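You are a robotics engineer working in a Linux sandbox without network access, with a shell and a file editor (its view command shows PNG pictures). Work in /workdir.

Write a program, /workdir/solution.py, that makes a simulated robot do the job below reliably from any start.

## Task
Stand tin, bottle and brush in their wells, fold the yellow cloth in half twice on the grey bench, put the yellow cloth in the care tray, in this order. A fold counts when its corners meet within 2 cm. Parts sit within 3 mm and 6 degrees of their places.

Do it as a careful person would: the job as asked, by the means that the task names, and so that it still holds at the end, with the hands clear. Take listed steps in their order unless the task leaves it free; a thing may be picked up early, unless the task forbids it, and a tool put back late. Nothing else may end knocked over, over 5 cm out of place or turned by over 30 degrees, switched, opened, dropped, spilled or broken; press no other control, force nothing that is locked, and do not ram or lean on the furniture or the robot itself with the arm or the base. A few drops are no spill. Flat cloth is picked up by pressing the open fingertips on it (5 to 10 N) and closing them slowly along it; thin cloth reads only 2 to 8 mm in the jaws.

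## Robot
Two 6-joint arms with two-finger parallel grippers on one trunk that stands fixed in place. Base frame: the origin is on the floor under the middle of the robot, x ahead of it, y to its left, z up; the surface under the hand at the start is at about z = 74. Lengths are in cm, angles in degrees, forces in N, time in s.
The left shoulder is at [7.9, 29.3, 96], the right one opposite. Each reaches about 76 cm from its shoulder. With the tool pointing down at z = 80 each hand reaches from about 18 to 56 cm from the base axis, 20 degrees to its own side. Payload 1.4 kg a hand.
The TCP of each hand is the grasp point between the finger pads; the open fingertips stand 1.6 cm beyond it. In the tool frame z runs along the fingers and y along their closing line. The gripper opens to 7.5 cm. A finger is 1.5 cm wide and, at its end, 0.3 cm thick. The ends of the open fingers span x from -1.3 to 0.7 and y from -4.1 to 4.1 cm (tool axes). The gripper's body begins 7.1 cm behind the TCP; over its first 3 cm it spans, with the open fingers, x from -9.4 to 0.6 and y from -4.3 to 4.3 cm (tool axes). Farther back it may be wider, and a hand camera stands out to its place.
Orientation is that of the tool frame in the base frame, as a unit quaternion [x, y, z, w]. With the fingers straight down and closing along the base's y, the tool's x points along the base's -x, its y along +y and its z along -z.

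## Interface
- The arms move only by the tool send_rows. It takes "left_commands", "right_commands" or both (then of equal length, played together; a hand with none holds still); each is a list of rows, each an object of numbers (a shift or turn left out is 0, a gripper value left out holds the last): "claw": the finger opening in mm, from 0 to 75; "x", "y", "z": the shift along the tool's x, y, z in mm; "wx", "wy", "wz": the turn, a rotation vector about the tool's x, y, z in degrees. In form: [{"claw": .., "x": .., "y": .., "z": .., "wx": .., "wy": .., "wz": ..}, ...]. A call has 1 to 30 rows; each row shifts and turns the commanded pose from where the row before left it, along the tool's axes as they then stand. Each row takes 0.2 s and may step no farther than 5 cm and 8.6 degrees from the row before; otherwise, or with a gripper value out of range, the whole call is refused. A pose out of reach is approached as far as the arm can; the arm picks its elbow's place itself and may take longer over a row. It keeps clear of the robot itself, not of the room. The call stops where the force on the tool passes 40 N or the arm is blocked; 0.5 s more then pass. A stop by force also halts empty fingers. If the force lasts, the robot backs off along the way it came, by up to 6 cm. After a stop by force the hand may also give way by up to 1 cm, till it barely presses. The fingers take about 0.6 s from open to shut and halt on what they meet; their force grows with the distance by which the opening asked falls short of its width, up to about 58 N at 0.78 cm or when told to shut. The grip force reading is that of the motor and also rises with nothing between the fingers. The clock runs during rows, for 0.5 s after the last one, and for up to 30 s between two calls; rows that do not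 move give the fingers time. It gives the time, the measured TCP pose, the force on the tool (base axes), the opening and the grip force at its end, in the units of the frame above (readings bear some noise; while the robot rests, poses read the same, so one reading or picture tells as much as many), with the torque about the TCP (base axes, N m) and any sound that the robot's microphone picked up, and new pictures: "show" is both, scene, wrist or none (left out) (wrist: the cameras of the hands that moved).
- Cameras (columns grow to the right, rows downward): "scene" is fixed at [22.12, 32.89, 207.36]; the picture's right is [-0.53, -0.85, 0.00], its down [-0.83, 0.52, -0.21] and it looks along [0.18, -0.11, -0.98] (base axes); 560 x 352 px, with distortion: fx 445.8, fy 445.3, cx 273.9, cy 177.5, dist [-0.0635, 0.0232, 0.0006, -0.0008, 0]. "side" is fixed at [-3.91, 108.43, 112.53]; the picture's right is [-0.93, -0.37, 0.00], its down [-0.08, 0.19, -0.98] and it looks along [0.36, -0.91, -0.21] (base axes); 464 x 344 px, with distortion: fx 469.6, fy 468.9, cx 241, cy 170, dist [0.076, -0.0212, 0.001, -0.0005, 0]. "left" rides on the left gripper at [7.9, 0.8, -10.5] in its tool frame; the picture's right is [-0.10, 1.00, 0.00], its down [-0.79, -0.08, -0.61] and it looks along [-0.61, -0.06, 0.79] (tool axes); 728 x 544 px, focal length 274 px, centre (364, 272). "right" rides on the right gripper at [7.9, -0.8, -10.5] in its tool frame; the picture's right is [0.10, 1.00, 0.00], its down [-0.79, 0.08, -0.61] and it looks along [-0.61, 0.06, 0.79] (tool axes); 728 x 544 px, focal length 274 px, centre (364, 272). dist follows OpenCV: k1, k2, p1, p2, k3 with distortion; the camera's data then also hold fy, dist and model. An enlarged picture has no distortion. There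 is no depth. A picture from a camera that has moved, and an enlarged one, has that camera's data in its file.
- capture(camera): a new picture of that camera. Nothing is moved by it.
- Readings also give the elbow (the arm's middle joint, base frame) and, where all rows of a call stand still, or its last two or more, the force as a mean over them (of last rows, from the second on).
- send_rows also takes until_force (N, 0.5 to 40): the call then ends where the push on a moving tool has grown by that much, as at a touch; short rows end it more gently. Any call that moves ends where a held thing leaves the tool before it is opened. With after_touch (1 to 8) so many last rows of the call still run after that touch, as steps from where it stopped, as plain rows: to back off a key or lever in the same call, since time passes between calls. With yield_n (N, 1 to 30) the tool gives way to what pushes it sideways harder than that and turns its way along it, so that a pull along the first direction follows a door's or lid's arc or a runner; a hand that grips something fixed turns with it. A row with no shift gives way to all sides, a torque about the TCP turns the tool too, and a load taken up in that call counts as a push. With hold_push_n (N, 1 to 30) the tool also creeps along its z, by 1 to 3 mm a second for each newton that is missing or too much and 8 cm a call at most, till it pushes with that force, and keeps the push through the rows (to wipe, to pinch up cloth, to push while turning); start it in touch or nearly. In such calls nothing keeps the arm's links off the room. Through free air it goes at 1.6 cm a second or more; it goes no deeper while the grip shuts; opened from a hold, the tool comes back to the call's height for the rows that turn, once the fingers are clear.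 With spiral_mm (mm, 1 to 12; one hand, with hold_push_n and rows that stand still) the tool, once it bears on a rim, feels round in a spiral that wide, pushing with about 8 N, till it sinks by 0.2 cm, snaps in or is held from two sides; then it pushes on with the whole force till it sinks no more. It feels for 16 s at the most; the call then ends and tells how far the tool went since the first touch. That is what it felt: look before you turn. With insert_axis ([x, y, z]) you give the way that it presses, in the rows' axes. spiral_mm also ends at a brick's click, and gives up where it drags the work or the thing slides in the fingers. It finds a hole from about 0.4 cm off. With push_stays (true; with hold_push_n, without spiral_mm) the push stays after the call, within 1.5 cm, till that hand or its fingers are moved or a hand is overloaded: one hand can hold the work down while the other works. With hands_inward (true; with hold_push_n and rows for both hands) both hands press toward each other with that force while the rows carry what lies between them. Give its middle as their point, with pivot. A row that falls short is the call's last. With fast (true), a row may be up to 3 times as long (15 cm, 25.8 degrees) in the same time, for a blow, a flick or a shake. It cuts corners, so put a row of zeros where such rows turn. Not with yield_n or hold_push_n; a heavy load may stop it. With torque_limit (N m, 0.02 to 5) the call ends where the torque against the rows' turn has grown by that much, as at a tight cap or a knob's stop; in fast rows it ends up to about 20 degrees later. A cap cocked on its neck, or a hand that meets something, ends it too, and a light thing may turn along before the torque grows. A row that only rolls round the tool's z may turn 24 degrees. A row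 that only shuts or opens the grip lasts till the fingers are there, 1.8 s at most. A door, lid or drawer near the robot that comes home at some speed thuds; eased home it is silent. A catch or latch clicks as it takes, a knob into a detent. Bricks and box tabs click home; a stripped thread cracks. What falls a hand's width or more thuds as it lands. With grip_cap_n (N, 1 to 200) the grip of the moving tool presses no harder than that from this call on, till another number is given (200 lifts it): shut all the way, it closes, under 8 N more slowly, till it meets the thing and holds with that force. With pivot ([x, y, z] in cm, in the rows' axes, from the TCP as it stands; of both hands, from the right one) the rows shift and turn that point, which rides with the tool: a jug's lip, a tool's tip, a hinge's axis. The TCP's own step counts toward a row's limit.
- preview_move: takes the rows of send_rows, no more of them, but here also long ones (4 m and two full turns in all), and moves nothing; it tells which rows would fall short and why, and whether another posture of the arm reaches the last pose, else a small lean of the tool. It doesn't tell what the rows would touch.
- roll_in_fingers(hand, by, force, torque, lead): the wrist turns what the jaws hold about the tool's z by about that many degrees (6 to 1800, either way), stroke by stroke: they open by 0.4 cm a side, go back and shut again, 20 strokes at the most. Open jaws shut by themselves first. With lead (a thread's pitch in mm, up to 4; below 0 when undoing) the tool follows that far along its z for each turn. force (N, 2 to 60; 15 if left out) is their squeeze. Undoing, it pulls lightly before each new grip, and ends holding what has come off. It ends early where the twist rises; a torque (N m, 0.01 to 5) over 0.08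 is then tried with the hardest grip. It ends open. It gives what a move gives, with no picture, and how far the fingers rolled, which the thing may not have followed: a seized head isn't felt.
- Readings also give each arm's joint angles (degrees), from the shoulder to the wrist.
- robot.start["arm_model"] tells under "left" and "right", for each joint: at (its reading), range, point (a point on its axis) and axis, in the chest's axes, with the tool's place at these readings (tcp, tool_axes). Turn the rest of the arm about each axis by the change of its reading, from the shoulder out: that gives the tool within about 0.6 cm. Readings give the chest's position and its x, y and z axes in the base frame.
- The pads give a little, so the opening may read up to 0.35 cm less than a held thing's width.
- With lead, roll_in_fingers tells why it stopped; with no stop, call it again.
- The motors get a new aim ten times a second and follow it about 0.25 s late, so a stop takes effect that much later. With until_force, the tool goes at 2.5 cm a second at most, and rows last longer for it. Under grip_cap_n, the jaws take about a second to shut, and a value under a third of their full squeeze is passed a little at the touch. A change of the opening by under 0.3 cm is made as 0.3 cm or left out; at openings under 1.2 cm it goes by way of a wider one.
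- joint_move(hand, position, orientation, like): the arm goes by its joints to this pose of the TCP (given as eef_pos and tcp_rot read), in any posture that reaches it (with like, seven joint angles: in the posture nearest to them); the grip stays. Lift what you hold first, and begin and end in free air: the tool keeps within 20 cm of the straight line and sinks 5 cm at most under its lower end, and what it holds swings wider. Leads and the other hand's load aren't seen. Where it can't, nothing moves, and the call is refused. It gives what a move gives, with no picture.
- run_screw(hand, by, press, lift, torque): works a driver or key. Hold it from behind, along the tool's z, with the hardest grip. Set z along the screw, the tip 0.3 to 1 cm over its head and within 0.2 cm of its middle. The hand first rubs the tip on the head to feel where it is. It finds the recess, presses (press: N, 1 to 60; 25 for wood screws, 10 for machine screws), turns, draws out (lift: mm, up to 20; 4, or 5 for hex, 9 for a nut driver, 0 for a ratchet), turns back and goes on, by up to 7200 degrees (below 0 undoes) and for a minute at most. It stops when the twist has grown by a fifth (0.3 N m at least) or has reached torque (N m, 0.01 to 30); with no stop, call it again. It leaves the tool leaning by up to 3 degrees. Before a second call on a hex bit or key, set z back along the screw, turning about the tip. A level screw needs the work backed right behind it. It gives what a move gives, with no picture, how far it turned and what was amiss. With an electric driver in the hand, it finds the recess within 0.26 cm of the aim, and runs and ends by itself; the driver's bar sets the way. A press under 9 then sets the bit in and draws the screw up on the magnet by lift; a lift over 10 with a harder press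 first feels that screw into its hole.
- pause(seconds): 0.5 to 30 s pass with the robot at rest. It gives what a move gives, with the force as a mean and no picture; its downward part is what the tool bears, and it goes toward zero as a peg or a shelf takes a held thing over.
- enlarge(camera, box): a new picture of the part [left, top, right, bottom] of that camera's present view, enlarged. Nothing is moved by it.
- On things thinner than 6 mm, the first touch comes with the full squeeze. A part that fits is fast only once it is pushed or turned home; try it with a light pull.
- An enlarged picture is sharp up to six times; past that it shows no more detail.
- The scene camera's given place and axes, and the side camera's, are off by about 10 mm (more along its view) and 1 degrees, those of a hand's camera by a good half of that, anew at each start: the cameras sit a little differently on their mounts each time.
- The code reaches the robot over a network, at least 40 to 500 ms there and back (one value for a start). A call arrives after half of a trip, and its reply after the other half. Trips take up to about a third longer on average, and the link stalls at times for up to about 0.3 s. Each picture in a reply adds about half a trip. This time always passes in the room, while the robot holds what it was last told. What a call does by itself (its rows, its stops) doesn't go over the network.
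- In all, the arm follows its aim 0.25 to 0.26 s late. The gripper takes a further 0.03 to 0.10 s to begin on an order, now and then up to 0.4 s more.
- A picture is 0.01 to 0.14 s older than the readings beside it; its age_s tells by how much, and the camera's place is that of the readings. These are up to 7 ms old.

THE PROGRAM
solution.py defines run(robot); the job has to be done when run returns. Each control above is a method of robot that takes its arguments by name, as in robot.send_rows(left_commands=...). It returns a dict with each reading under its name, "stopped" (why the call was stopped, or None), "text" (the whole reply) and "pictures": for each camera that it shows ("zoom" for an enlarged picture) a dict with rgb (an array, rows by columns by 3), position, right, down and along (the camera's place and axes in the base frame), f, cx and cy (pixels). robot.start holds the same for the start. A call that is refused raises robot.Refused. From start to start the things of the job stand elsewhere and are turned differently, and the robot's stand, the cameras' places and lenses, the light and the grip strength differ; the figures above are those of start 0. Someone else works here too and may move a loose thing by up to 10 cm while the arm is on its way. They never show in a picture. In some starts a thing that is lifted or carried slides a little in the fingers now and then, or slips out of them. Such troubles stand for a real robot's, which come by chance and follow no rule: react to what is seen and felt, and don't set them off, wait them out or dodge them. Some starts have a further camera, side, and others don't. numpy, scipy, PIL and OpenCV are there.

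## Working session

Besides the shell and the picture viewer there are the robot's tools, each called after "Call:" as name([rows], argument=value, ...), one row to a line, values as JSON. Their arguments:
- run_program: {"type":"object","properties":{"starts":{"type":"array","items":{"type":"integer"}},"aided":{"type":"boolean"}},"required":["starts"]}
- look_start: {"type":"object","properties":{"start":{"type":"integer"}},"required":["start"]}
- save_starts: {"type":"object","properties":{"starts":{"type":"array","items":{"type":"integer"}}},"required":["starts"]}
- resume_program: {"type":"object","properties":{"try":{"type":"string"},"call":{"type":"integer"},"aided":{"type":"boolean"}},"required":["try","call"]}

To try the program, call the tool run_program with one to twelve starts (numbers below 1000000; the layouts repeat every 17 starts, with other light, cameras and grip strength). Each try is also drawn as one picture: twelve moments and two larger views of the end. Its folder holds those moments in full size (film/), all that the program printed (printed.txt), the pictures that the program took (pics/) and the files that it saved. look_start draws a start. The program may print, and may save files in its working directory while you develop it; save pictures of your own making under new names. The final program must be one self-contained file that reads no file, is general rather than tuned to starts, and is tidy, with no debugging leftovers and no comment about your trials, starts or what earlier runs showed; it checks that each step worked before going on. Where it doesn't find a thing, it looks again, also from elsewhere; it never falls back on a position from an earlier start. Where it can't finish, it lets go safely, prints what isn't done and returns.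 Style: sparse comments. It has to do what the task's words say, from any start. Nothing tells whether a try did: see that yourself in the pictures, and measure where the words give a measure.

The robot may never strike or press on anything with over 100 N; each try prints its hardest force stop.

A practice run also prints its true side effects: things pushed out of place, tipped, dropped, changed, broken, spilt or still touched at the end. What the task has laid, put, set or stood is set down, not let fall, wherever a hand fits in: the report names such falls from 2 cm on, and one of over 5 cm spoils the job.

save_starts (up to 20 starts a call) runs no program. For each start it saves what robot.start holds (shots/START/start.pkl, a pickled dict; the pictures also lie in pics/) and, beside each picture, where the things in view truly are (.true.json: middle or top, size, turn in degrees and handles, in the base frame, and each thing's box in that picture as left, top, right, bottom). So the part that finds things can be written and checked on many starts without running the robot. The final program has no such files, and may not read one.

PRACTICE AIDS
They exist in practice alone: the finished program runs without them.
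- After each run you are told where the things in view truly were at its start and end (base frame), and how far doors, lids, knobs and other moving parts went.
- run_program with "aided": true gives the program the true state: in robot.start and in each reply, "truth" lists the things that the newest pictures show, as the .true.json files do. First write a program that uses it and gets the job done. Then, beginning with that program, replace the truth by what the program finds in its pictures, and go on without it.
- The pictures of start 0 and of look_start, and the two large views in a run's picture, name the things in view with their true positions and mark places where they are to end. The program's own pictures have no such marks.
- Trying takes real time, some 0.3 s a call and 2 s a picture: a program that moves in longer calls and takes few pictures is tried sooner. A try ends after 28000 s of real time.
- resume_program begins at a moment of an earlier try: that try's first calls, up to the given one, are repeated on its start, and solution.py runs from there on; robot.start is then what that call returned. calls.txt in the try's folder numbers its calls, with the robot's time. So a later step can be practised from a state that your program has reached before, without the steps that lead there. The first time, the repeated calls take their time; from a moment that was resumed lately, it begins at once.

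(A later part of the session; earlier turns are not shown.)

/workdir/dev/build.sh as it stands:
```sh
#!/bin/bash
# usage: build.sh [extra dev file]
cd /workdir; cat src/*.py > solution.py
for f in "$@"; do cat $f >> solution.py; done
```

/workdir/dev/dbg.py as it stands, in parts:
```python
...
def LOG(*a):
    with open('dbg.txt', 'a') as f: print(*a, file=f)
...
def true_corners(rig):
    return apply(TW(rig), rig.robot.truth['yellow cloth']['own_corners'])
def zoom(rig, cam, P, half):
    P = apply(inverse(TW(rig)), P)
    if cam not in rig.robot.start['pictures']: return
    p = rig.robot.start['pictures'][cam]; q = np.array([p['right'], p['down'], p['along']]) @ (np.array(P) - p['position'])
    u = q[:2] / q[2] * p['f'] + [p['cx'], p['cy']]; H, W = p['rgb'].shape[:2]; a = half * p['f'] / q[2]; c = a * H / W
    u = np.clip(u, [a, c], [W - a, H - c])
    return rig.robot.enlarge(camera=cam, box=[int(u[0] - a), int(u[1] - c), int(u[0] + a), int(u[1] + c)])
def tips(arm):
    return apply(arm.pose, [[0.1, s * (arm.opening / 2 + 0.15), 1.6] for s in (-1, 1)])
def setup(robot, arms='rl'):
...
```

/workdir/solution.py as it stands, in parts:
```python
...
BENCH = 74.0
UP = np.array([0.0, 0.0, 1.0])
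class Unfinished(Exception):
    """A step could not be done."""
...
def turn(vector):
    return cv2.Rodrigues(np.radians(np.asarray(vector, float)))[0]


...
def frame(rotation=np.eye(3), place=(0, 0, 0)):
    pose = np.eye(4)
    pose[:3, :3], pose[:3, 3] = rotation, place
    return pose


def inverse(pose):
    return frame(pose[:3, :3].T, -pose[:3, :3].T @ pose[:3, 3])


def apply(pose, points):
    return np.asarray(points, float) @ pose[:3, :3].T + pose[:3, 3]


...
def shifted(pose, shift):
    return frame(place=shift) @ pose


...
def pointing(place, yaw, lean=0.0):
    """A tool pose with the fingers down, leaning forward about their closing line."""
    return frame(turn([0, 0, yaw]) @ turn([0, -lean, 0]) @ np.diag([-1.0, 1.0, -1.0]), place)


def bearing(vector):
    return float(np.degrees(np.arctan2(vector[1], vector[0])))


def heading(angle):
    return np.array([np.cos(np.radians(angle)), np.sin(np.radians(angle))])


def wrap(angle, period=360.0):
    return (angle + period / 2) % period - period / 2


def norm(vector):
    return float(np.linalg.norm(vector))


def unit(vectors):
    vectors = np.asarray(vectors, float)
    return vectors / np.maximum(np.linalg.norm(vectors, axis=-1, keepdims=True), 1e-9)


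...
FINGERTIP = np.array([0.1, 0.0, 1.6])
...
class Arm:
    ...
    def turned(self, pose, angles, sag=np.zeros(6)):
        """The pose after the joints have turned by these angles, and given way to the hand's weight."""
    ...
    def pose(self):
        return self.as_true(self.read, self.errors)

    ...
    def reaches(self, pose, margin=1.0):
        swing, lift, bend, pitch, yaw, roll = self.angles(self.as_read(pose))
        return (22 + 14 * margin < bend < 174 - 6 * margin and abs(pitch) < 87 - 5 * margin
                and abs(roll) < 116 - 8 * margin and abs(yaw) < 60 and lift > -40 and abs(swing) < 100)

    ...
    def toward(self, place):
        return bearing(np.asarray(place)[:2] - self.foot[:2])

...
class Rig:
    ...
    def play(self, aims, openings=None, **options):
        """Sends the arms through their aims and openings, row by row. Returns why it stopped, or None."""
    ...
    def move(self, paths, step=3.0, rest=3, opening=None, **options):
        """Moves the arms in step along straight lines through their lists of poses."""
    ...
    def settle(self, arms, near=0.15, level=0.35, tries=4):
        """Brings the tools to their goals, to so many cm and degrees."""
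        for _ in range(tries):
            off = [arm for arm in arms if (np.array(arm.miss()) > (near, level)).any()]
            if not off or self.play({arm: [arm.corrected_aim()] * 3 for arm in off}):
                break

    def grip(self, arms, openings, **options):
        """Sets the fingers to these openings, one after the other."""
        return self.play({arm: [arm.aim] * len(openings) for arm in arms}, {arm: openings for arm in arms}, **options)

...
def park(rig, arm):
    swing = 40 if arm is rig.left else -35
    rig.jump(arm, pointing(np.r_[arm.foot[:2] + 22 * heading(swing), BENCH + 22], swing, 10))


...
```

View /workdir/t.png

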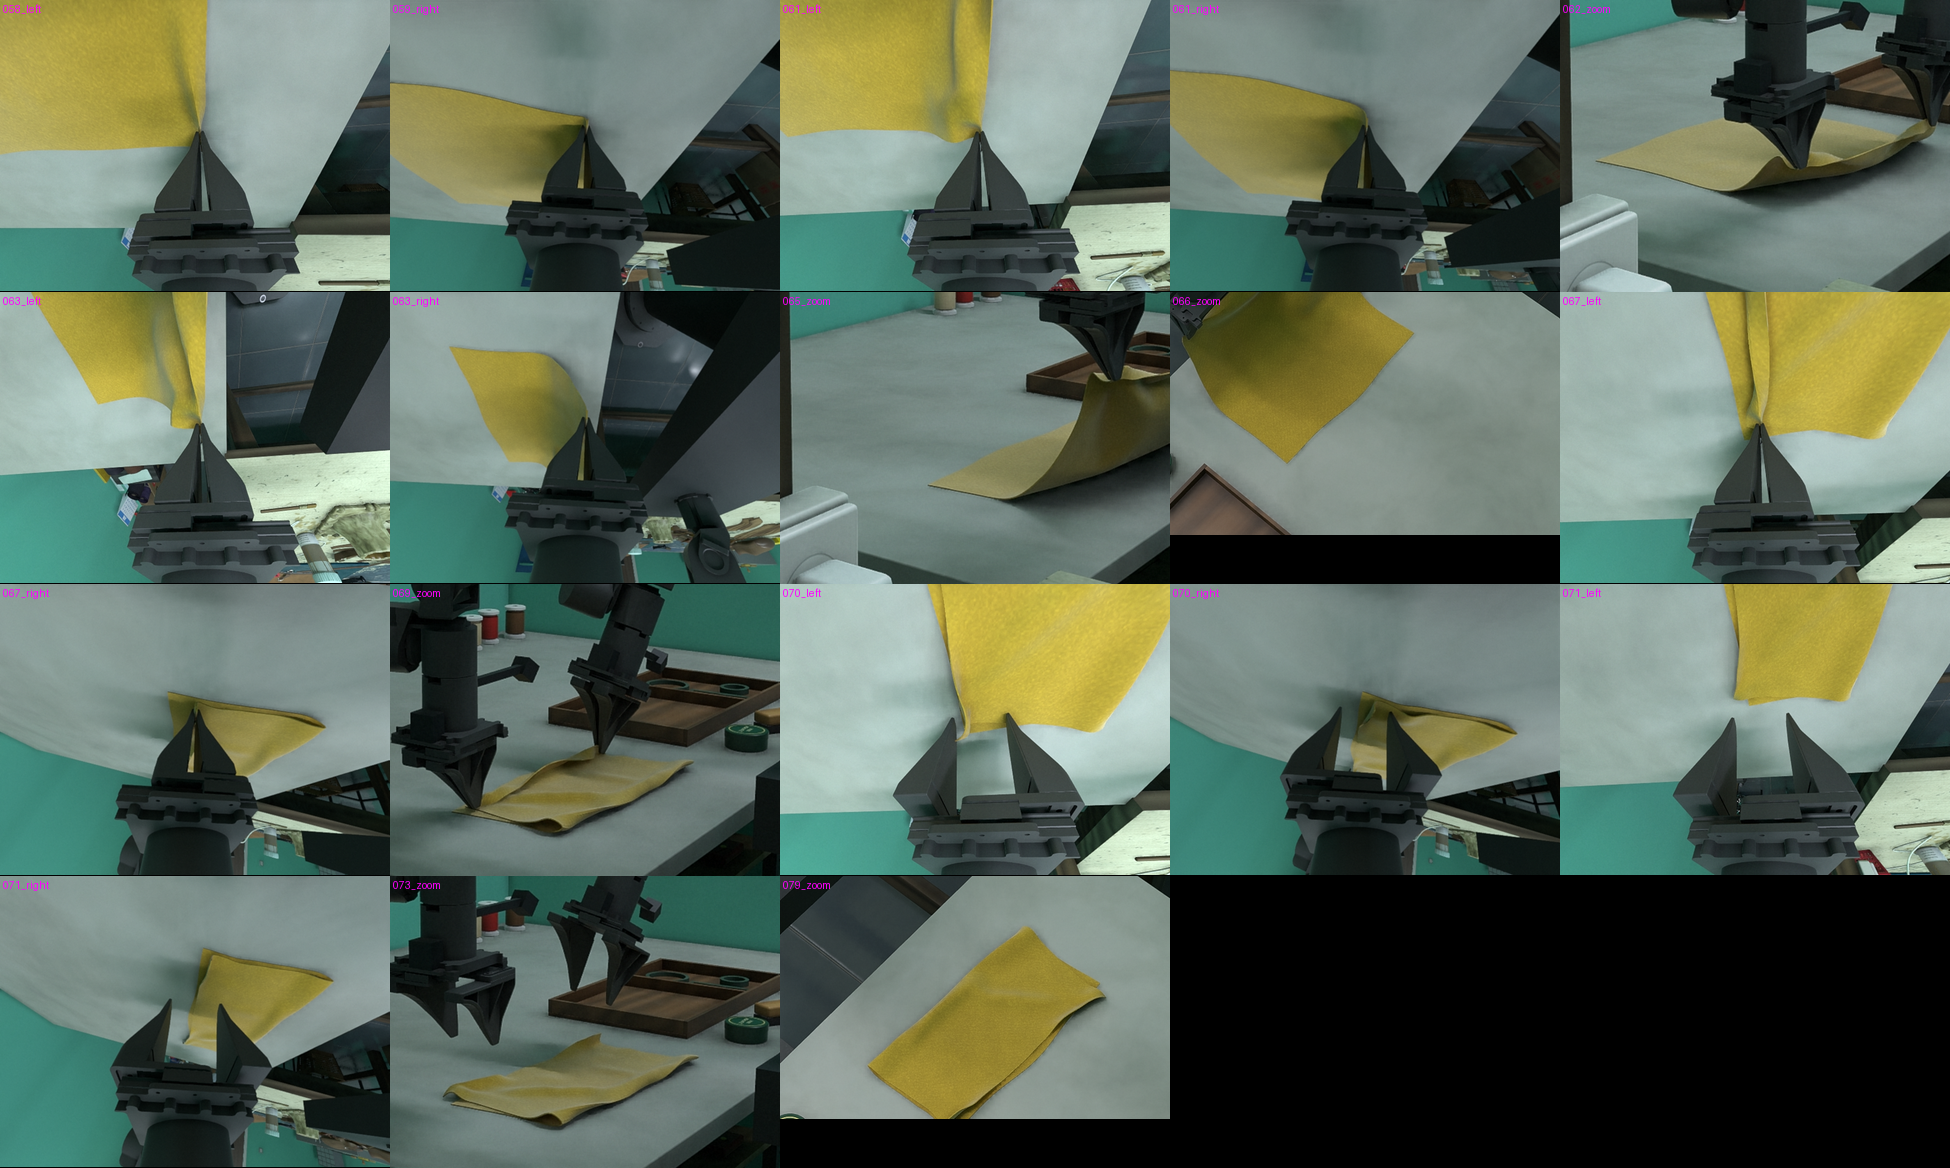

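```bash
cd /workdir && cat > dev/cl0.py <<'EOF'
LAYER = 0.2
def tip_pose(point, rotation):
    return frame(rotation, np.asarray(point) - rotation @ FINGERTIP)
def tip_of(P): return apply(P, FINGERTIP)
def upright(yaw, lean=0): return pointing([0, 0, 0], yaw, lean)[:3, :3]
def level_rotation(arm, point, line, also=None):
    for lean in (0, 5, -5, 10, -10, 15, -15, 20, -20, 25, -25, 30):
        for yaw in sorted((line + 90, line - 90), key=lambda y: abs(wrap(y - arm.toward(point)))):
            if all(arm.reaches(tip_pose(point + [0, 0, h], upright(yaw, lean))) for h in (-0.5, 4)): return upright(yaw, lean), yaw
    raise Unfinished('reach')
def carried(arm, R0, point):
    for lean in np.arange(0, 50, 2.5):
        P = tip_pose(point, turn(-lean * np.r_[heading(arm.toward(point) + 90), 0]) @ R0)
        if arm.reaches(P): return P
    raise Unfinished('reach2 %s %s' % (arm.name, point))
def scoop(rig, jobs, force=6):
    """jobs: arm -> (edge point, inward, depth, gap, rise, follow)"""
    poses, yaws = {}, {}
    for a, (p, inw, depth, gap, rise, follow) in jobs.items():
        mid = np.r_[p[:2], BENCH + rise / 2] + (depth - gap) / 2 * inw
        R, yaws[a] = level_rotation(a, mid, bearing(inw))
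        poses[a] = tip_pose(mid, turn(np.degrees(rise / (depth + gap)) * np.cross(inw, UP)) @ R)
    W = {a: j[2] + j[3] for a, j in jobs.items()}
    rig.play({a: [a.aim] for a in jobs}, {a: [W[a]] for a in jobs})
    rig.move({a: [carried(a, P[:3, :3], tip_of(P) + [0, 0, 8]), shifted(P, [0, 0, 1.4])] for a, P in poses.items()})
    rig.settle(list(jobs), 0.2, 0.5, 3)
    for a, (p, inw, depth, gap, rise, follow) in jobs.items():
        P = shifted(poses[a], [0, 0, -0.1])
        rig.move({a: [P]}, step=0.6, rest=1)
        rig.grip([a], [W[a]] * 4, hold_push_n=force, show='wrist'); LOG('tips down', a.name, tips(a).ravel(), 'torque', a.torque @ np.cross(inw, UP), 'off', (tip_of(a.pose) - tip_of(P)) @ inw)
        for attempt in range(3):
            w0 = a.opening; ws = list(np.arange(w0 - 0.35, 1.25, -0.35)) + [0]; A = a.aim
            aims = [shifted(A, follow * (w0 - w) / 2 * inw) for w in ws]
            if not rig.play({a: aims}, {a: ws}, hold_push_n=force, show='wrist'): break
        LOG('tips shut', a.name, tips(a).ravel(), 'w', a.opening, 'moved', (tip_of(a.pose) - tip_of(P)) @ inw)
        a.goal = a.read; a.lead = np.zeros(6)
    rig.move({a: [shifted(a.pose, [0, 0, 3])] for a in jobs}, step=1.0, show='wrist')
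    for a in jobs:
        a.aim = a.turned(a.read, a.lead); a.goal = a.read
    LOG('lifted', [a.opening for a in jobs])
    return yaws
def release(rig, ways, wipe=4.0, height=0.9, W=4.0):
    arms = list(ways)
    rig.settle(arms, 0.25, 1.0, 2)
    LOG('laid at', [tip_of(a.pose) for a in arms])
    rig.grip(arms, [1.5, 2.5, W], show='wrist')
    rig.move({a: [carried(a, a.pose[:3, :3], np.r_[tip_of(a.pose)[:2], 0] + k * d + [0, 0, h]) for k, h in ((wipe, BENCH + height), (wipe + 1, BENCH + 8))] for a, d in ways.items()}, step=1.0, show='wrist')
def truth(rig, tag, side=True):
    C = true_corners(rig); zoom(rig, 'side' if side else 'scene', C.mean(0), 20 if side else 25); C = true_corners(rig); LOG(tag, C.ravel()); return C
def fold1(rig, V):
    L, R = rig.left, rig.right
    rig.robot.capture(camera='scene'); C = true_corners(rig); LOG('corners', C.ravel())
    order = np.argsort(C[:, 0]); near = order[:2][np.argsort(-C[order[:2], 1])]; far = order[2:][np.argsort(-C[order[2:], 1])]
    e = unit(C[near[1]] - C[near[0]]); inw = np.cross(UP, e); inset = V.get('inset', 2.0)
    jobs = {a: (C[i] + inset * s * e, inw, v[0], 0.9, v[1], v[2]) for a, i, s, v in ((L, near[0], 1, V['L']), (R, near[1], -1, V['R']))}
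    yaws = scoop(rig, jobs)
    span = norm((tip_of(L.pose) - tip_of(R.pose))[:2])
    edge = rig.tray[0, 3] - 24.5; X = min(max(edge + 19, 46), C[far, 0].mean() - 4); Y = max(rig.tray[1, 3] + 18 + 5, 2) + 15.15
    R0 = {a: upright(yaws[a] - bearing(inw)) for a in jobs}
    at = lambda a, x, h: carried(a, R0[a], np.array([x, Y + a.side * span / 2, BENCH + h]))
    rig.move({a: [at(a, X - 27 + 1.5, 6), at(a, X - 27 + 11, 12)] for a in jobs}, step=1.5, show='wrist')
    C = truth(rig, 'dragged')
    e = unit(C[far[1]] - C[far[0]]); inw = np.cross(UP, e); mid = C[far].mean(0); mid[2] = BENCH
    R0 = {a: turn([0, 0, bearing(inw)]) @ R0[a] for a in jobs}
    end = {a: mid - a.side * span / 2 * e - jobs[a][2] * inw for a in jobs}
    rig.move({a: [carried(a, R0[a], end[a] - k * inw + [0, 0, h]) for k, h in ((10, 11), (5, 6.5), (1.5, 3), (0, 1.3))] for a in jobs}, step=1.5)
    truth(rig, 'down')
    release(rig, {a: inw for a in jobs}, V.get('wipe', 4.0))
    C = truth(rig, 'fold1')
    LOG('GAPS1', V, np.array([((C[n] - C[f]) @ inw, (C[n] - C[f]) @ e, C[n, 2] - BENCH) for n, f in zip(near, far)]).ravel(), 'lower moved', (C[far].mean(0) - mid)[:2])
    return near, far
def fold2(rig, V, near, far):
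    L, R = rig.left, rig.right
    park(rig, R); C = true_corners(rig)
    e = unit(C[far[1]] - C[far[0]]); e[2] = 0; inw = np.cross(UP, e)
    left = [near[0], far[0]]; right = [near[1], far[1]]
    out = min(C[left] @ e); p = C[far[0]] - V.get('along', 6.0) * inw; p = p + (out - p @ e) * e
    depth, rise, follow = V['two']
    yaws = scoop(rig, {L: (p, e, depth, 1.2, rise, follow)})
    truth(rig, 'lift2')
    p0 = np.r_[tip_of(L.pose)[:2], BENCH]; end = p + (C[right].mean(0) - C[left].mean(0)) - depth * e; end[2] = BENCH
    R0 = upright(yaws[L]); D = norm(end - p0)
    rig.move({L: [carried(L, R0, p0 + k * (end - p0) + [0, 0, h]) for k, h in ((0.2, 7), (0.5, 12))]}, step=1.5, show='wrist')
    truth(rig, 'top2')
    rig.move({L: [carried(L, R0, p0 + k * (end - p0) + [0, 0, h]) for k, h in ((0.8, 7), (0.95, 3.5), (1, 1.8))]}, step=1.5)
    truth(rig, 'down2')
    release(rig, {L: e}, 4.5, 1.4, 5.0)
    C = truth(rig, 'fold2'); ref = C[far[1]]
    LOG('GAPS2', V['two'], np.array([((C[i] - ref) @ inw, (C[i] - ref) @ e, C[i, 2] - BENCH) for i in (near[1], near[0], far[0])]).ravel(), 'max %.1f' % max(norm(a - b) for a in C for b in C))
    park(rig, L); truth(rig, 'fold2', False)
    return inw, e
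def carry(rig, V, inw, e):
    R = rig.right; C = true_corners(rig)
    out = max(C @ e); p = C.mean(0) - V.get('along4', 6.0) * inw; p = p + (out - p @ e) * e
    depth, rise, follow = V['four']
    yaws = scoop(rig, {R: (p, -e, depth, 1.2, rise, follow)})
    truth(rig, 'lift4')
    p0 = np.r_[tip_of(R.pose)[:2], BENCH]; R0 = upright(yaws[R] - bearing(inw))
    end = apply(rig.tray, [7.5 - V.get('along4', 6.0), 7.2 - 7.5 + depth, 0])
    rig.move({R: [carried(R, R0, p0 + [0, 2, 9]), carried(R, R0, p0 + [0, 4, 17]), carried(R, R0, end + [0, 11, 17])]}, step=1.5, show='wrist')
    truth(rig, 'top4')
    rig.move({R: [carried(R, R0, end + [0, k, h]) for k, h in ((10, 12), (5, 7), (1.5, 3.8), (0, 2.0))]}, step=1.5, show='wrist')
    rig.grip([R], [1.5, 3, 5], show='wrist')
    rig.move({R: [carried(R, R0, end + [0, 0, 12])]}, step=1.5, show='wrist')
    C = truth(rig, 'tray')
    LOG('GAPS4', V['four'], apply(inverse(rig.tray), C).ravel(), 'max %.1f' % max(norm(a - b) for a in C for b in C))
    park(rig, R); truth(rig, 'tray', False)
KEYS = [(28.5, 45.5), (37, 31), (38.0, 37.8), (37, 33), (37.5, 35.1), (38, 27), (34, 36), (37, 25), (33, 30), (34.3, 29.8), (38, 41), (40, 28), (24.7, 28.8), (33, 44), (32, 34), (34, 38), (42, 27)]
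def layout(robot):
    c = np.array([t for t in robot.start['truth'] if t['name'] == 'yellow cloth'][0]['own_corners'][0][:2])
    return int(np.argmin(np.linalg.norm(np.array(KEYS) - c, axis=1)))
EOF
cat > dev/x4.py <<'EOF'
def run(robot):
    k = layout(robot); rig = setup(robot)
    one = [(d, r, f) for d in (1.8, 2.4, 3.0) for r in (0.0, 0.15) for f in (0, 1)]
    two = [(d, r, f) for d in (2.6, 3.4) for r in (0.15, 0.3, 0.45) for f in (0, 1)]
    four = [(d, r, f) for d in (3.2, 4.4) for r in (0.3, 0.55, 0.8) for f in (0.5, 1)]
    V = dict(L=one[k % 12], R=one[(k + 5) % 12], two=two[k % 12], four=four[(k + 3) % 12])
    try:
        near, far = fold1(rig, V)
        inw, e = fold2(rig, V, near, far)
        carry(rig, V, inw, e)
    except Unfinished as why:
        LOG('UNFINISHED', why)
EOF
dev/build.sh dev/dbg.py dev/cl0.py dev/x4.py; python -c "exec(open('solution.py').read())"
```

```text
(no output)
```

Call:
run_program(starts=[0,1,2,3,4,5,6,7,8,9,10,11], aided=true)

```text
start 0: the program ran to its end; ended at 151 s after 105 calls; force stops 0; side effects: none; picture: runs/011_start0/film.png
truly, at the start (base frame, cm): green wax tin middle [28.4, 0.7, 75.2], turned -108.0 degrees; wooden polishing brush middle [29.3, -17.4, 75.4], turned 47.0 degrees; leather cream bottle middle [30.2, -25.4, 77.4], turned -87.0 degrees; yellow cloth middle [41.6, 27.6, 74.1], its own corners [[28.5, 45.5, 74.1], [23.9, 15.6, 74.1], [53.9, 10.4, 74.1], [58.4, 40.3, 74.1]], 100% lying open; grey bench top [63.8, 0.3, 74.0], turned -90.0 degrees; care tray top [47.5, -7.0, 74.6], turned -90.0 degrees; wooden care tray middle [47.5, -14.2, 75.2], turned -90.0 degrees
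truly, at the end (base frame, cm): green wax tin middle [28.4, 0.7, 75.2], turned -108.0 degrees; wooden polishing brush middle [29.3, -17.4, 75.4], turned 47.0 degrees; leather cream bottle middle [30.2, -25.4, 77.4], turned -87.0 degrees; yellow cloth middle [50.3, 18.0, 75.0], its own corners [[44.3, 28.8, 74.1], [51.1, 7.7, 75.3], [54.0, 6.4, 74.1], [62.1, 15.1, 76.8]], 38% lying open; grey bench top [63.8, 0.3, 74.0], turned -90.0 degrees; care tray top [47.3, -21.8, 74.6], turned -89.0 degrees; wooden care tray middle [47.5, -29.0, 75.2], turned -89.0 degrees

start 1: the program ran to its end; ended at 154 s after 101 calls; force stops 0; side effects: none; picture: runs/011_start1/film.png
truly, at the start (base frame, cm): green wax tin middle [38.7, -9.0, 75.2], turned -86.0 degrees; wooden polishing brush middle [40.3, -30.0, 75.4], turned 2.0 degrees; leather cream bottle middle [38.3, -39.3, 77.4], turned -66.0 degrees; yellow cloth middle [53.2, 15.3, 74.1], its own corners [[37.3, 30.7, 74.1], [37.8, 0.5, 74.1], [68.2, 0.4, 74.1], [67.6, 30.7, 74.1]], 100% lying open; grey bench top [73.7, -9.7, 74.0], turned -90.0 degrees; care tray top [57.5, -17.0, 74.6], turned -90.0 degrees; wooden care tray middle [57.5, -24.2, 75.2], turned -90.0 degrees
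truly, at the end (base frame, cm): green wax tin middle [38.7, -9.0, 75.2], turned -86.0 degrees; wooden polishing brush middle [40.3, -30.0, 75.4], turned 2.0 degrees; leather cream bottle middle [38.3, -39.3, 77.4], turned -66.0 degrees; yellow cloth middle [59.6, -5.2, 75.8], its own corners [[56.6, 1.9, 75.2], [63.0, -22.7, 74.7], [50.8, -6.2, 74.1], [61.5, -4.1, 74.1]], 42% lying open; grey bench top [73.7, -9.7, 74.0], turned -90.0 degrees; care tray top [57.6, -17.1, 74.6], turned -91.0 degrees; glue brush middle [14.2, 70.6, 76.3], turned -170.0 degrees; white charger middle [27.7, 81.8, 86.6], turned -90.0 degrees; wooden care tray middle [57.5, -24.3, 75.2], turned -91.0 degrees

start 2: the program ran to its end; ended at 174 s after 103 calls; force stops 0; side effects: none; picture: runs/011_start2/film.png
truly, at the start (base frame, cm): green wax tin middle [35.9, -5.9, 75.2], turned -87.0 degrees; wooden polishing brush middle [34.9, -18.1, 75.4], turned 150.0 degrees; leather cream bottle middle [33.8, -34.1, 77.4], turned -108.0 degrees; yellow cloth middle [53.1, 21.5, 74.1], its own corners [[38.0, 37.8, 74.1], [36.9, 7.5, 74.1], [67.3, 5.8, 74.1], [68.4, 36.1, 74.1]], 100% lying open; grey bench top [68.7, -4.7, 74.0], turned -90.0 degrees; care tray top [52.5, -12.0, 74.6], turned -90.0 degrees; wooden care tray middle [52.5, -19.2, 75.2], turned -90.0 degrees
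truly, at the end (base frame, cm): green wax tin middle [35.9, -5.9, 75.2], turned -87.0 degrees; wooden polishing brush middle [34.9, -18.1, 75.4], turned 150.0 degrees; leather cream bottle middle [33.8, -34.1, 77.4], turned -108.0 degrees; yellow cloth middle [43.7, 13.2, 74.5], its own corners [[29.4, 21.1, 74.1], [46.6, 0.1, 75.8], [50.3, -1.1, 74.1], [55.2, 27.4, 74.1]], 61% lying open; grey bench top [68.7, -4.7, 74.0], turned -90.0 degrees; care tray top [52.5, -12.0, 74.6], turned -90.0 degrees; glue brush middle [9.2, 75.6, 76.3], turned -170.0 degrees; wooden care tray middle [52.5, -19.2, 75.2], turned -90.0 degrees; white charger middle [22.7, 86.8, 86.6], turned -90.0 degrees
truly, parts that move: brown mailer right front ear turns from 90 (shut) to 0 (open) degrees: -0 at the start, -0 to -0 on the way, -0 at the end; brown mailer front wall turns from 90 (shut) to 0 (open) degrees: 0 at the start, 0 to 0 on the way, 0 at the end; brown mailer right inner wall turns from 90 (shut) to 0 (open) degrees: 0 at the start, 0 to 0 on the way, 0 at the end

start 3: the program ran to its end; ended at 174 s after 103 calls; force stops 0; side effects: none; picture: runs/011_start3/film.png
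truly, at the start (base frame, cm): green wax tin middle [37.1, -15.5, 75.2], turned -101.0 degrees; wooden polishing brush middle [39.1, -28.6, 75.4], turned -126.0 degrees; leather cream bottle middle [42.6, -36.1, 77.4], turned -73.0 degrees; yellow cloth middle [54.0, 18.8, 74.1], its own corners [[37.0, 33.1, 74.1], [39.7, 2.9, 74.1], [70.0, 5.0, 74.1], [67.3, 35.2, 74.1]], 100% lying open; grey bench top [73.7, -9.7, 74.0], turned -90.0 degrees; care tray top [57.5, -17.0, 74.6], turned -90.0 degrees; wooden care tray middle [57.5, -24.2, 75.2], turned -90.0 degrees
truly, at the end (base frame, cm): green wax tin middle [37.1, -15.5, 75.2], turned -101.0 degrees; wooden polishing brush middle [39.1, -28.6, 75.4], turned -126.0 degrees; leather cream bottle middle [42.6, -36.1, 77.4], turned -73.0 degrees; yellow cloth middle [59.9, -11.2, 76.1], its own corners [[51.1, 0.1, 74.1], [61.0, -22.8, 77.3], [58.1, -23.8, 74.7], [57.8, -9.9, 74.7]], 29% lying open; grey bench top [73.7, -9.7, 74.0], turned -90.0 degrees; care tray top [57.4, -17.6, 74.6], turned -90.0 degrees; glue brush middle [14.2, 70.6, 76.3], turned -170.0 degrees; white charger middle [27.7, 81.8, 86.6], turned -90.0 degrees; wooden care tray middle [57.4, -24.8, 75.2], turned -90.0 degrees

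start 4: the program ran to its end; ended at 175 s after 104 calls; force stops 0; side effects: none; picture: runs/011_start4/film.png
truly, at the start (base frame, cm): green wax tin middle [39.8, -11.7, 75.2], turned -80.0 degrees; wooden polishing brush middle [40.3, -25.4, 75.4], turned -136.0 degrees; leather cream bottle middle [42.4, -36.7, 77.4], turned -73.0 degrees; yellow cloth middle [53.2, 19.4, 74.1], its own corners [[37.5, 35.1, 74.1], [37.6, 4.8, 74.1], [67.9, 4.3, 74.1], [67.9, 34.5, 74.1]], 100% lying open; grey bench top [73.7, -9.7, 74.0], turned -90.0 degrees; care tray top [57.5, -17.0, 74.6], turned -90.0 degrees; wooden care tray middle [57.5, -24.2, 75.2], turned -90.0 degrees
truly, at the end (base frame, cm): green wax tin middle [39.8, -11.7, 75.2], turned -80.0 degrees; wooden polishing brush middle [40.3, -25.4, 75.4], turned -136.0 degrees; leather cream bottle middle [42.4, -36.7, 77.4], turned -73.0 degrees; yellow cloth middle [60.6, -9.5, 75.4], its own corners [[46.8, -3.6, 74.1], [69.3, -18.8, 77.6], [61.5, -19.5, 74.7], [67.0, 5.8, 74.1]], 47% lying open; grey bench top [73.7, -9.7, 74.0], turned -90.0 degrees; care tray top [57.5, -17.0, 74.6], turned -90.0 degrees; glue brush middle [14.2, 70.6, 76.3], turned -170.0 degrees; white charger middle [27.7, 81.8, 86.6], turned -90.0 degrees; wooden care tray middle [57.5, -24.2, 75.2], turned -90.0 degrees

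start 5: the program ran to its end; ended at 173 s after 107 calls; force stops 0; side effects: none; picture: runs/011_start5/film.png
truly, at the start (base frame, cm): green wax tin middle [39.3, -16.3, 75.2], turned -105.0 degrees; wooden polishing brush middle [40.0, -29.9, 75.4], turned 47.0 degrees; leather cream bottle middle [40.9, -39.4, 77.4], turned -84.0 degrees; yellow cloth middle [54.2, 11.4, 74.1], its own corners [[38.5, 27.0, 74.1], [38.6, -3.2, 74.1], [69.0, -3.7, 74.1], [68.9, 26.6, 74.1]], 100% lying open; grey bench top [73.7, -9.7, 74.0], turned -90.0 degrees; care tray top [57.5, -17.0, 74.6], turned -90.0 degrees
truly, at the end (base frame, cm): green wax tin middle [39.3, -16.3, 75.2], turned -105.0 degrees; wooden polishing brush middle [40.0, -29.9, 75.4], turned 47.0 degrees; leather cream bottle middle [40.9, -39.4, 77.4], turned -84.0 degrees; yellow cloth middle [57.8, -14.1, 76.1], its own corners [[64.0, -22.2, 77.0], [61.7, -20.7, 74.7], [52.8, -8.8, 74.7], [62.8, -21.1, 77.3]], 22% lying open; grey bench top [73.7, -9.7, 74.0], turned -90.0 degrees; care tray top [57.5, -17.0, 74.6], turned -90.0 degrees; glue brush middle [14.2, 70.6, 76.3], turned -170.0 degrees; white charger middle [27.7, 81.8, 86.6], turned -90.0 degrees

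start 6: the program ran to its end; ended at 186 s after 105 calls; force stops 0; side effects: none; picture: runs/011_start6/film.png
truly, at the start (base frame, cm): green wax tin middle [35.3, -5.2, 75.2], turned -113.0 degrees; wooden polishing brush middle [34.1, -18.5, 75.4], turned -114.0 degrees; leather cream bottle middle [36.0, -28.0, 77.4], turned -86.0 degrees; yellow cloth middle [53.0, 25.0, 74.1], its own corners [[33.6, 35.8, 74.1], [42.0, 6.7, 74.1], [71.3, 14.5, 74.1], [63.0, 43.6, 74.1]], 100% lying open; grey bench top [68.8, 0.3, 74.0], turned -90.0 degrees; care tray top [52.5, -7.0, 74.6], turned -90.0 degrees; wooden care tray middle [52.5, -14.2, 75.2], turned -90.0 degrees
truly, at the end (base frame, cm): green wax tin middle [35.3, -5.2, 75.2], turned -113.0 degrees; wooden polishing brush middle [34.1, -18.5, 75.4], turned -114.0 degrees; leather cream bottle middle [36.0, -28.0, 77.4], turned -86.0 degrees; yellow cloth middle [52.3, -2.0, 75.7], its own corners [[58.4, -11.7, 74.7], [59.3, -8.9, 76.6], [60.8, -9.6, 74.7], [57.9, 10.0, 74.1]], 32% lying open; grey bench top [68.8, 0.3, 74.0], turned -90.0 degrees; care tray top [52.5, -7.0, 74.6], turned -90.0 degrees

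start 7: the program ran to its end; ended at 150 s after 100 calls; force stops 0; side effects: none; picture: runs/011_start7/film.png
truly, at the start (base frame, cm): green wax tin middle [39.6, -16.5, 75.2], turned -90.0 degrees; wooden polishing brush middle [39.1, -28.1, 75.4], turned 129.0 degrees; leather cream bottle middle [39.2, -36.9, 77.4], turned -101.0 degrees; yellow cloth middle [55.9, 14.1, 74.1], its own corners [[36.8, 25.4, 74.1], [44.4, -3.9, 74.1], [74.0, 3.2, 74.1], [66.4, 32.5, 74.1]], 100% lying open; grey bench top [73.7, -9.7, 74.0], turned -90.0 degrees; care tray top [57.5, -17.0, 74.6], turned -90.0 degrees
truly, at the end (base frame, cm): green wax tin middle [39.6, -16.5, 75.2], turned -90.0 degrees; wooden polishing brush middle [39.1, -28.1, 75.4], turned 129.0 degrees; leather cream bottle middle [39.2, -36.9, 77.4], turned -101.0 degrees; yellow cloth middle [45.8, 14.6, 75.0], its own corners [[47.0, 4.7, 74.9], [38.3, 9.8, 74.6], [62.4, 10.8, 74.1], [49.6, 8.2, 75.3]], 35% lying open; grey bench top [73.7, -9.7, 74.0], turned -90.0 degrees; care tray top [57.5, -17.0, 74.6], turned -90.0 degrees; white charger middle [27.7, 81.8, 86.6], turned -90.0 degrees; wooden care tray middle [57.5, -24.2, 75.2], turned -90.0 degrees

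start 8: the program ran to its end; ended at 191 s after 106 calls; force stops 0; side effects: none; picture: runs/011_start8/film.png
truly, at the start (base frame, cm): green wax tin middle [38.9, -13.2, 75.2], turned -73.0 degrees; wooden polishing brush middle [37.7, -28.7, 75.4], turned -7.0 degrees; leather cream bottle middle [41.9, -38.1, 77.4], turned -104.0 degrees; yellow cloth middle [50.4, 15.3, 74.1], its own corners [[33.3, 29.5, 74.1], [36.2, -0.6, 74.1], [66.5, 1.6, 74.1], [63.7, 31.7, 74.1]], 100% lying open; grey bench top [73.7, -9.7, 74.0], turned -90.0 degrees; care tray top [57.5, -17.0, 74.6], turned -90.0 degrees; wooden care tray middle [57.5, -24.2, 75.2], turned -90.0 degrees
truly, at the end (base frame, cm): green wax tin middle [38.9, -13.2, 75.2], turned -73.0 degrees; wooden polishing brush middle [37.7, -28.7, 75.4], turned -7.0 degrees; leather cream bottle middle [41.9, -38.1, 77.4], turned -104.0 degrees; yellow cloth middle [55.9, 5.5, 74.9], its own corners [[49.9, 20.3, 74.3], [56.5, -4.0, 74.6], [60.4, -5.0, 74.1], [68.1, -0.7, 74.1]], 41% lying open; grey bench top [73.7, -9.7, 74.0], turned -90.0 degrees; care tray top [64.5, -29.5, 74.6], turned -88.0 degrees

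start 9: the program ran to its end; ended at 181 s after 101 calls; force stops 1, the hardest at 46 N; side effects: none; picture: runs/011_start9/film.png
truly, at the start (base frame, cm): green wax tin middle [27.8, -16.7, 75.2], turned -108.0 degrees; wooden polishing brush middle [30.3, -30.4, 75.4], turned 147.0 degrees; leather cream bottle middle [28.3, -40.7, 77.4], turned -88.0 degrees; yellow cloth middle [46.8, 11.5, 74.1], its own corners [[34.3, 29.8, 74.1], [28.7, 0.1, 74.1], [58.5, -6.1, 74.1], [64.0, 23.6, 74.1]], 100% lying open; grey bench top [63.7, -14.7, 74.0], turned -90.0 degrees; care tray top [47.5, -22.0, 74.6], turned -90.0 degrees; wooden care tray middle [47.5, -29.2, 75.2], turned -90.0 degrees
truly, at the end (base frame, cm): green wax tin middle [27.8, -16.7, 75.2], turned -108.0 degrees; wooden polishing brush middle [30.3, -30.4, 75.4], turned 147.0 degrees; leather cream bottle middle [28.3, -40.7, 77.4], turned -88.0 degrees; yellow cloth middle [48.7, -11.9, 75.8], its own corners [[49.1, -0.4, 74.8], [38.7, -16.9, 74.7], [48.4, -21.3, 74.7], [55.3, -0.2, 74.3]], 41% lying open; grey bench top [63.7, -14.7, 74.0], turned -90.0 degrees; care tray top [47.5, -22.0, 74.6], turned -90.0 degrees; glue brush middle [4.2, 65.6, 76.3], turned -170.0 degrees; wooden care tray middle [47.5, -29.2, 75.2], turned -90.0 degrees

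start 10: the program ran to its end; ended at 178 s after 106 calls; force stops 0; side effects: none; picture: runs/011_start10/film.png
truly, at the start (base frame, cm): green wax tin middle [32.2, -11.1, 75.2], turned -94.0 degrees; wooden polishing brush middle [33.9, -24.1, 75.4], turned 65.0 degrees; leather cream bottle middle [33.9, -32.2, 77.4], turned -118.0 degrees; yellow cloth middle [47.7, 21.5, 74.1], its own corners [[38.1, 41.4, 74.1], [28.2, 12.8, 74.1], [56.7, 2.4, 74.1], [66.6, 31.0, 74.1]], 100% lying open; grey bench top [68.7, -4.7, 74.0], turned -90.0 degrees; care tray top [52.5, -12.0, 74.6], turned -90.0 degrees; wooden care tray middle [52.5, -19.2, 75.2], turned -90.0 degrees
truly, at the end (base frame, cm): green wax tin middle [32.2, -11.1, 75.2], turned -94.0 degrees; wooden polishing brush middle [33.9, -24.1, 75.4], turned 65.0 degrees; leather cream bottle middle [33.9, -32.2, 77.4], turned -118.0 degrees; yellow cloth middle [37.5, 21.1, 75.0], its own corners [[38.6, 11.0, 75.4], [27.1, 14.0, 74.1], [55.4, 20.2, 74.1], [40.5, 16.2, 74.7]], 41% lying open; grey bench top [68.7, -4.7, 74.0], turned -90.0 degrees; care tray top [52.5, -12.0, 74.6], turned -90.0 degrees; wooden care tray middle [52.5, -19.2, 75.2], turned -90.0 degrees
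truly, parts that move: brown mailer front wall turns from 90 (shut) to 0 (open) degrees: 0 at the start, 0 to 0 on the way, 0 at the end

start 11: the program ran to its end; ended at 170 s after 104 calls; force stops 0; side effects: none; picture: runs/011_start11/film.png
truly, at the start (base frame, cm): green wax tin middle [40.8, -14.8, 75.2], turned -110.0 degrees; wooden polishing brush middle [39.9, -28.7, 75.4], turned -38.0 degrees; leather cream bottle middle [39.5, -38.2, 77.4], turned -64.0 degrees; yellow cloth middle [56.2, 13.7, 74.1], its own corners [[39.7, 28.5, 74.1], [41.4, -1.7, 74.1], [71.8, -0.5, 74.1], [70.0, 29.7, 74.1]], 100% lying open; grey bench top [73.7, -9.7, 74.0], turned -90.0 degrees; care tray top [57.5, -17.0, 74.6], turned -90.0 degrees; wooden care tray middle [57.5, -24.2, 75.2], turned -90.0 degrees
truly, at the end (base frame, cm): green wax tin middle [40.8, -14.8, 75.2], turned -110.0 degrees; wooden polishing brush middle [39.9, -28.7, 75.4], turned -38.0 degrees; leather cream bottle middle [39.5, -38.2, 77.4], turned -64.0 degrees; yellow cloth middle [59.3, -8.7, 76.2], its own corners [[60.6, 0.7, 75.0], [63.9, -20.4, 74.8], [57.3, -8.0, 74.7], [60.4, 5.5, 74.1]], 28% lying open; grey bench top [73.7, -9.7, 74.0], turned -90.0 degrees; care tray top [58.0, -17.8, 74.6], turned -91.0 degrees; glue brush middle [14.2, 70.6, 76.3], turned -170.0 degrees; white charger middle [27.7, 81.8, 86.6], turned -90.0 degrees; wooden care tray middle [57.9, -25.0, 75.2], turned -91.0 degrees
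```

```bash
cd /workdir; for s in 0 1 2 3 4 5 6 7 8 9 10 11; do echo "== $s $(grep -h '^lifted' runs/011_start$s/dbg.txt | tr '\n' ' ')"; grep -h '^GAPS[12]\|UNFIN' runs/011_start$s/dbg.txt | cut -c1-260 | sed "s/'two.*}//"; grep -h 'stopped' runs/011_start$s/dbg.txt | sed 's/{.*}//; s/T=.*g=//' | cut -c1-170; done
```

```text
== 0 lifted [0.0, 0.19] lifted [0.17] lifted [0.58] 
GAPS1 {'L': (1.8, 0.0, 0), 'R': (2.4, 0.0, 1),  [-21.85  15.33   0.1   -3.7   -0.01   1.1 ] lower moved [2.2  0.85]
GAPS2 (2.6, 0.15, 0) [ -2.38  -2.3    1.3   -3.53 -24.47   0.1   10.07  -6.6    2.8 ] max 24.7
== 1 lifted [0.0, 0.18] lifted [0.1] lifted [0.17] 
GAPS1 {'L': (1.8, 0.0, 1), 'R': (2.4, 0.15, 0),  [-23.86   8.52   0.1   -0.57  -0.87   1.8 ] lower moved [ 1.7  -0.65]
GAPS2 (2.6, 0.15, 1) [ -0.47   0.17   0.9   -2.31 -24.9    0.1    7.78  -7.6    0.1 ] max 25.1
== 2 lifted [0.0, 0.08] lifted [0.0] lifted [0.0] 
GAPS1 {'L': (1.8, 0.15, 0), 'R': (2.4, 0.15, 1),  [-23.8   10.92   0.1   -3.04   0.16   2.2 ] lower moved [0.3  0.15]
GAPS2 (2.6, 0.3, 0) [ -3.41  -0.29   2.   -24.34 -18.01   0.1   -0.26 -28.62   0.1 ] max 30.3
== 3 lifted [0.0, 0.22] lifted [0.17] lifted [0.28] 
GAPS1 {'L': (1.8, 0.15, 1), 'R': (3.0, 0.0, 0),  [-24.55  11.72   0.1   -6.06   1.2    1.1 ] lower moved [ 3.75 -0.86]
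GAPS2 (2.6, 0.3, 1) [ -5.93  -0.4    2.1  -10.82 -22.06   0.1    9.52  -4.61   0.3 ] max 26.8
  #57 send_rows t=74.3 real=5.2  l p=[38.12, 31.19, 78.09] F=[0.1, -1.7, -2.4] 52 stopped in row 4 (left hand): the held thing left the tool; the commanded pose is now th
== 4 lifted [0.0, 0.22] lifted [0.0] lifted [0.28] 
GAPS1 {'L': (2.4, 0.0, 0), 'R': (3.0, 0.0, 1),  [-25.    10.56   0.1   -2.63  -1.41   1.6 ] lower moved [ 1.01 -0.63]
GAPS2 (2.6, 0.45, 0) [ -2.62  -1.42   1.6  -25.22 -19.51   0.1   -0.12 -30.24   0.1 ] max 31.9
  #54 send_rows t=74.2 real=6.1  l p=[38.64, 33.05, 77.47] F=[-0.8, -0.2, -2.0] 52 stopped in row 4 (left hand): the held thing left the tool; the commanded pose is now t
== 5 lifted [0.18, 0.22] lifted [0.18] lifted [0.29] 
GAPS1 {'L': (2.4, 0.0, 1), 'R': (3.0, 0.15, 0),  [ 0.04  0.5   1.1  -0.89 -1.24  1.7 ] lower moved [ 0.05 -0.1 ]
GAPS2 (2.6, 0.45, 1) [-0.59 -1.16  1.5  -1.73 -0.27  1.5  -1.59 -1.18  1.2 ] max 2.3
== 6 lifted [0.14, 0.17] lifted [0.2] lifted [0.37] 
GAPS1 {'L': (2.4, 0.15, 0), 'R': (3.0, 0.15, 1),  [-1.79  0.38  0.2  -4.26 -1.32  2.1 ] lower moved [1.25 0.8 ]
GAPS2 (3.4, 0.15, 0) [ -2.42  -1.76   1.8   -3.6   -0.35   2.6    2.89 -21.53   0.1 ] max 22.3
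== 7 lifted [0.13, 0.0] lifted [0.43] lifted [0.0] 
GAPS1 {'L': (2.4, 0.15, 1), 'R': (1.8, 0.0, 0),  [ -1.32   0.97   0.5  -22.34  -8.4    0.4 ] lower moved [0.45 0.2 ]
GAPS2 (3.4, 0.15, 1) [-23.27  -6.36   0.6  -16.59   1.02   1.2  -12.96  -1.5    1.3 ] max 24.1
== 8 lifted [0.0, 0.07] lifted [0.17] lifted [0.58] 
GAPS1 {'L': (3.0, 0.0, 0), 'R': (1.8, 0.0, 1),  [-22.25  15.62   0.4   -3.65   0.12   0.5 ] lower moved [1.95 0.26]
GAPS2 (3.4, 0.3, 0) [ -3.68  -1.25   0.5  -10.05 -26.04   0.3    7.76  -4.6    0.2 ] max 27.9
  #57 send_rows t=84.0 real=9.1  l p=[34.77, 27.31, 78.06] F=[-0.7, -0.2, -2.3] 57 stopped in row 4 (left hand): the held thing left the tool; the commanded pose is now t
== 9 lifted [0.25, 0.15] lifted [0.15] lifted [0.15] 
GAPS1 {'L': (3.0, 0.0, 1), 'R': (1.8, 0.15, 0),  [-14.59  -1.9    1.5  -13.88  -3.49   0.4 ] lower moved [ 3.27 -1.08]
GAPS2 (3.4, 0.3, 1) [-14.39  -2.06   0.4   -5.81 -12.86   0.8   -0.21  -2.39   0.3 ] max 14.5
  #57 send_rows t=85.2 real=27.7  l p=[28.65, 35.1, 75.87] F=[0.9, -1.8, 7.5] 56 stopped in row 14 (left hand): the force on the tool passed its limit at 46 N (the readin
== 10 lifted [0.18, 0.0] lifted [0.29] lifted [0.0] 
GAPS1 {'L': (3.0, 0.15, 0), 'R': (1.8, 0.15, 1),  [ -0.47   2.08   3.7  -25.81 -13.35   0.1 ] lower moved [1.86 0.99]
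GAPS2 (3.4, 0.45, 0) [-27.94  -7.65   0.1  -19.15   0.35   1.4  -15.05  -3.38   0.7 ] max 29.0
  #50 send_rows t=63.2 real=7.0  l p=[38.31, 39.55, 75.55] F=[-0.4, 0.6, 4.2] 1 stopped in row 6 (left hand): the held thing left the tool; the commanded pose is now the 
== 11 lifted [0.0, 0.2] lifted [0.0] lifted [0.26] 
GAPS1 {'L': (3.0, 0.15, 1), 'R': (2.4, 0.0, 0),  [-23.86  10.86   0.2   -2.28  -0.04   2.2 ] lower moved [ 1.1  -0.08]
GAPS2 (3.4, 0.45, 1) [ -2.5   -0.18   2.2  -23.3  -16.99   0.2    0.2  -28.86   0.1 ] max 28.9
  #54 send_rows t=69.5 real=7.7  l p=[41.96, 26.98, 77.6] F=[-0.2, -0.6, -1.8] 59 stopped in row 6 (left hand): the held thing left the tool; the commanded pose is now th
```

```bash
cd /workdir && cat > dev/pick.py <<'EOF'
import sys,glob,subprocess,re,cv2,numpy as np
# usage: pick.py run starts camera indexes cols width [crop l,t,r,b]
run,starts,cam,idx,cols,w=sys.argv[1:7]; crop=[int(v) for v in sys.argv[7].split(',')] if len(sys.argv)>7 else None
ims=[]
for s in starts.split(','):
    f=sorted(glob.glob(f'runs/{run}_start{s}/pics/*_{cam}.png'))
    for i in idx.split(','):
        try: g=f[int(i)]
        except IndexError: g=f[-1]
        im=cv2.imread(g)
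        if crop: im=im[crop[1]:crop[3],crop[0]:crop[2]]
        W=int(w); H=int(W*im.shape[0]/im.shape[1]) if not ims else ims[0].shape[0]
        im=cv2.resize(im,(W,H),interpolation=cv2.INTER_AREA if W<im.shape[1] else cv2.INTER_CUBIC)
        cv2.putText(im,s+':'+g.split('/')[-1][:-4],(3,14),0,0.5,(255,0,255),1); ims.append(im)
c=int(cols); ims+=[ims[0]*0]*(-len(ims)%c)
cv2.imwrite('t.png',np.vstack([np.hstack(ims[i:i+c]) for i in range(0,len(ims),c)]))
EOF
python dev/pick.py 011 0,1,2,3,4,5,6,7,8,9,10,11 left 7,8 6 300 264,190,464,340; for s in 0 1 2 3 4 5 6 7 8 9 10 11; do grep -h '^tips' runs/011_start$s/dbg.txt | head -2 | cut -c1-130| sed 's/\(\.[0-9][0-9]\)[0-9]*/\1/g' | tr '\n' ' '; echo; done
```

```text
tips down left [28.87 45.53 74.13 25.92 45.98 74.16] torque 0.08 off -0.30 tips shut left [27.92 45.64 74.12 27.62 45.69 74.12] w 0.0 moved 0.08 
tips down left [36.32 28.03 74.12 39.29 28.06 74.1 ] torque 0.02 off -0.27 tips shut left [38.53 28.03 74.1  38.83 28.03 74.09] w 0.0 moved 0.61 
tips down left [37.9  35.27 73.95 34.91 35.33 73.8 ] torque -0.03 off -0.20 tips shut left [37.28 35.24 73.93 36.98 35.25 73.9 ] w 0.0 moved 0.52 
tips down left [36.84 27.57 73.88 39.84 27.82 74.04] torque -0.06 off -0.20 tips shut left [38.94 27.88 73.98 39.71 27.94 74.03] w 0.48 moved 0.80 
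tips down left [36.37 33.93 74.03 32.77 33.83 74.06] torque 0.07 off -0.35 tips shut left [35.32 33.88 74.02 35.02 33.87 74.01] w 0.0 moved 0.24 
tips down left [39.41 27.07 73.97 43.06 27.09 73.99] torque 0.02 off -0.04 tips shut left [42.24 27.13 73.98 42.72 27.13 73.98] w 0.18 moved 1.20 
tips down left [33.61 32.81 73.83 37.09 33.81 73.97] torque -0.04 off -0.35 tips shut left [35.49 33.52 73.94 35.91 33.64 73.96] w 0.14 moved 0.05 
tips down left [35.51 24.51 73.93 38.97 25.43 74.06] torque 0.07 off -0.22 tips shut left [37.99 25.23 73.99 38.95 25.49 74.03] w 0.7 moved 1.06 
tips down left [33.99 28.54 74.03 38.16 28.96 73.98] torque 0.06 off -0.28 tips shut left [36.53 28.86 73.95 36.83 28.89 73.96] w 0.0 moved 0.33 
tips down left [34.83 24.17 74.02 38.98 23.48 73.99] torque 0.04 off -0.26 tips shut left [38.08 23.77 73.99 38.62 23.68 73.99] w 0.25 moved 1.17 
tips down left [40.49 37.04 73.73 36.53 38.43 73.59] torque -0.08 off -0.04 tips shut left [39.22 37.39 73.75 38.77 37.55 73.72] w 0.18 moved 0.50 
tips down left [39.52 25.15 73.83 43.7  25.28 74.  ] torque -0.02 off -0.03 tips shut left [42.86 25.41 74.01 43.6  25.44 74.04] w 0.44 moved 1.59 
```

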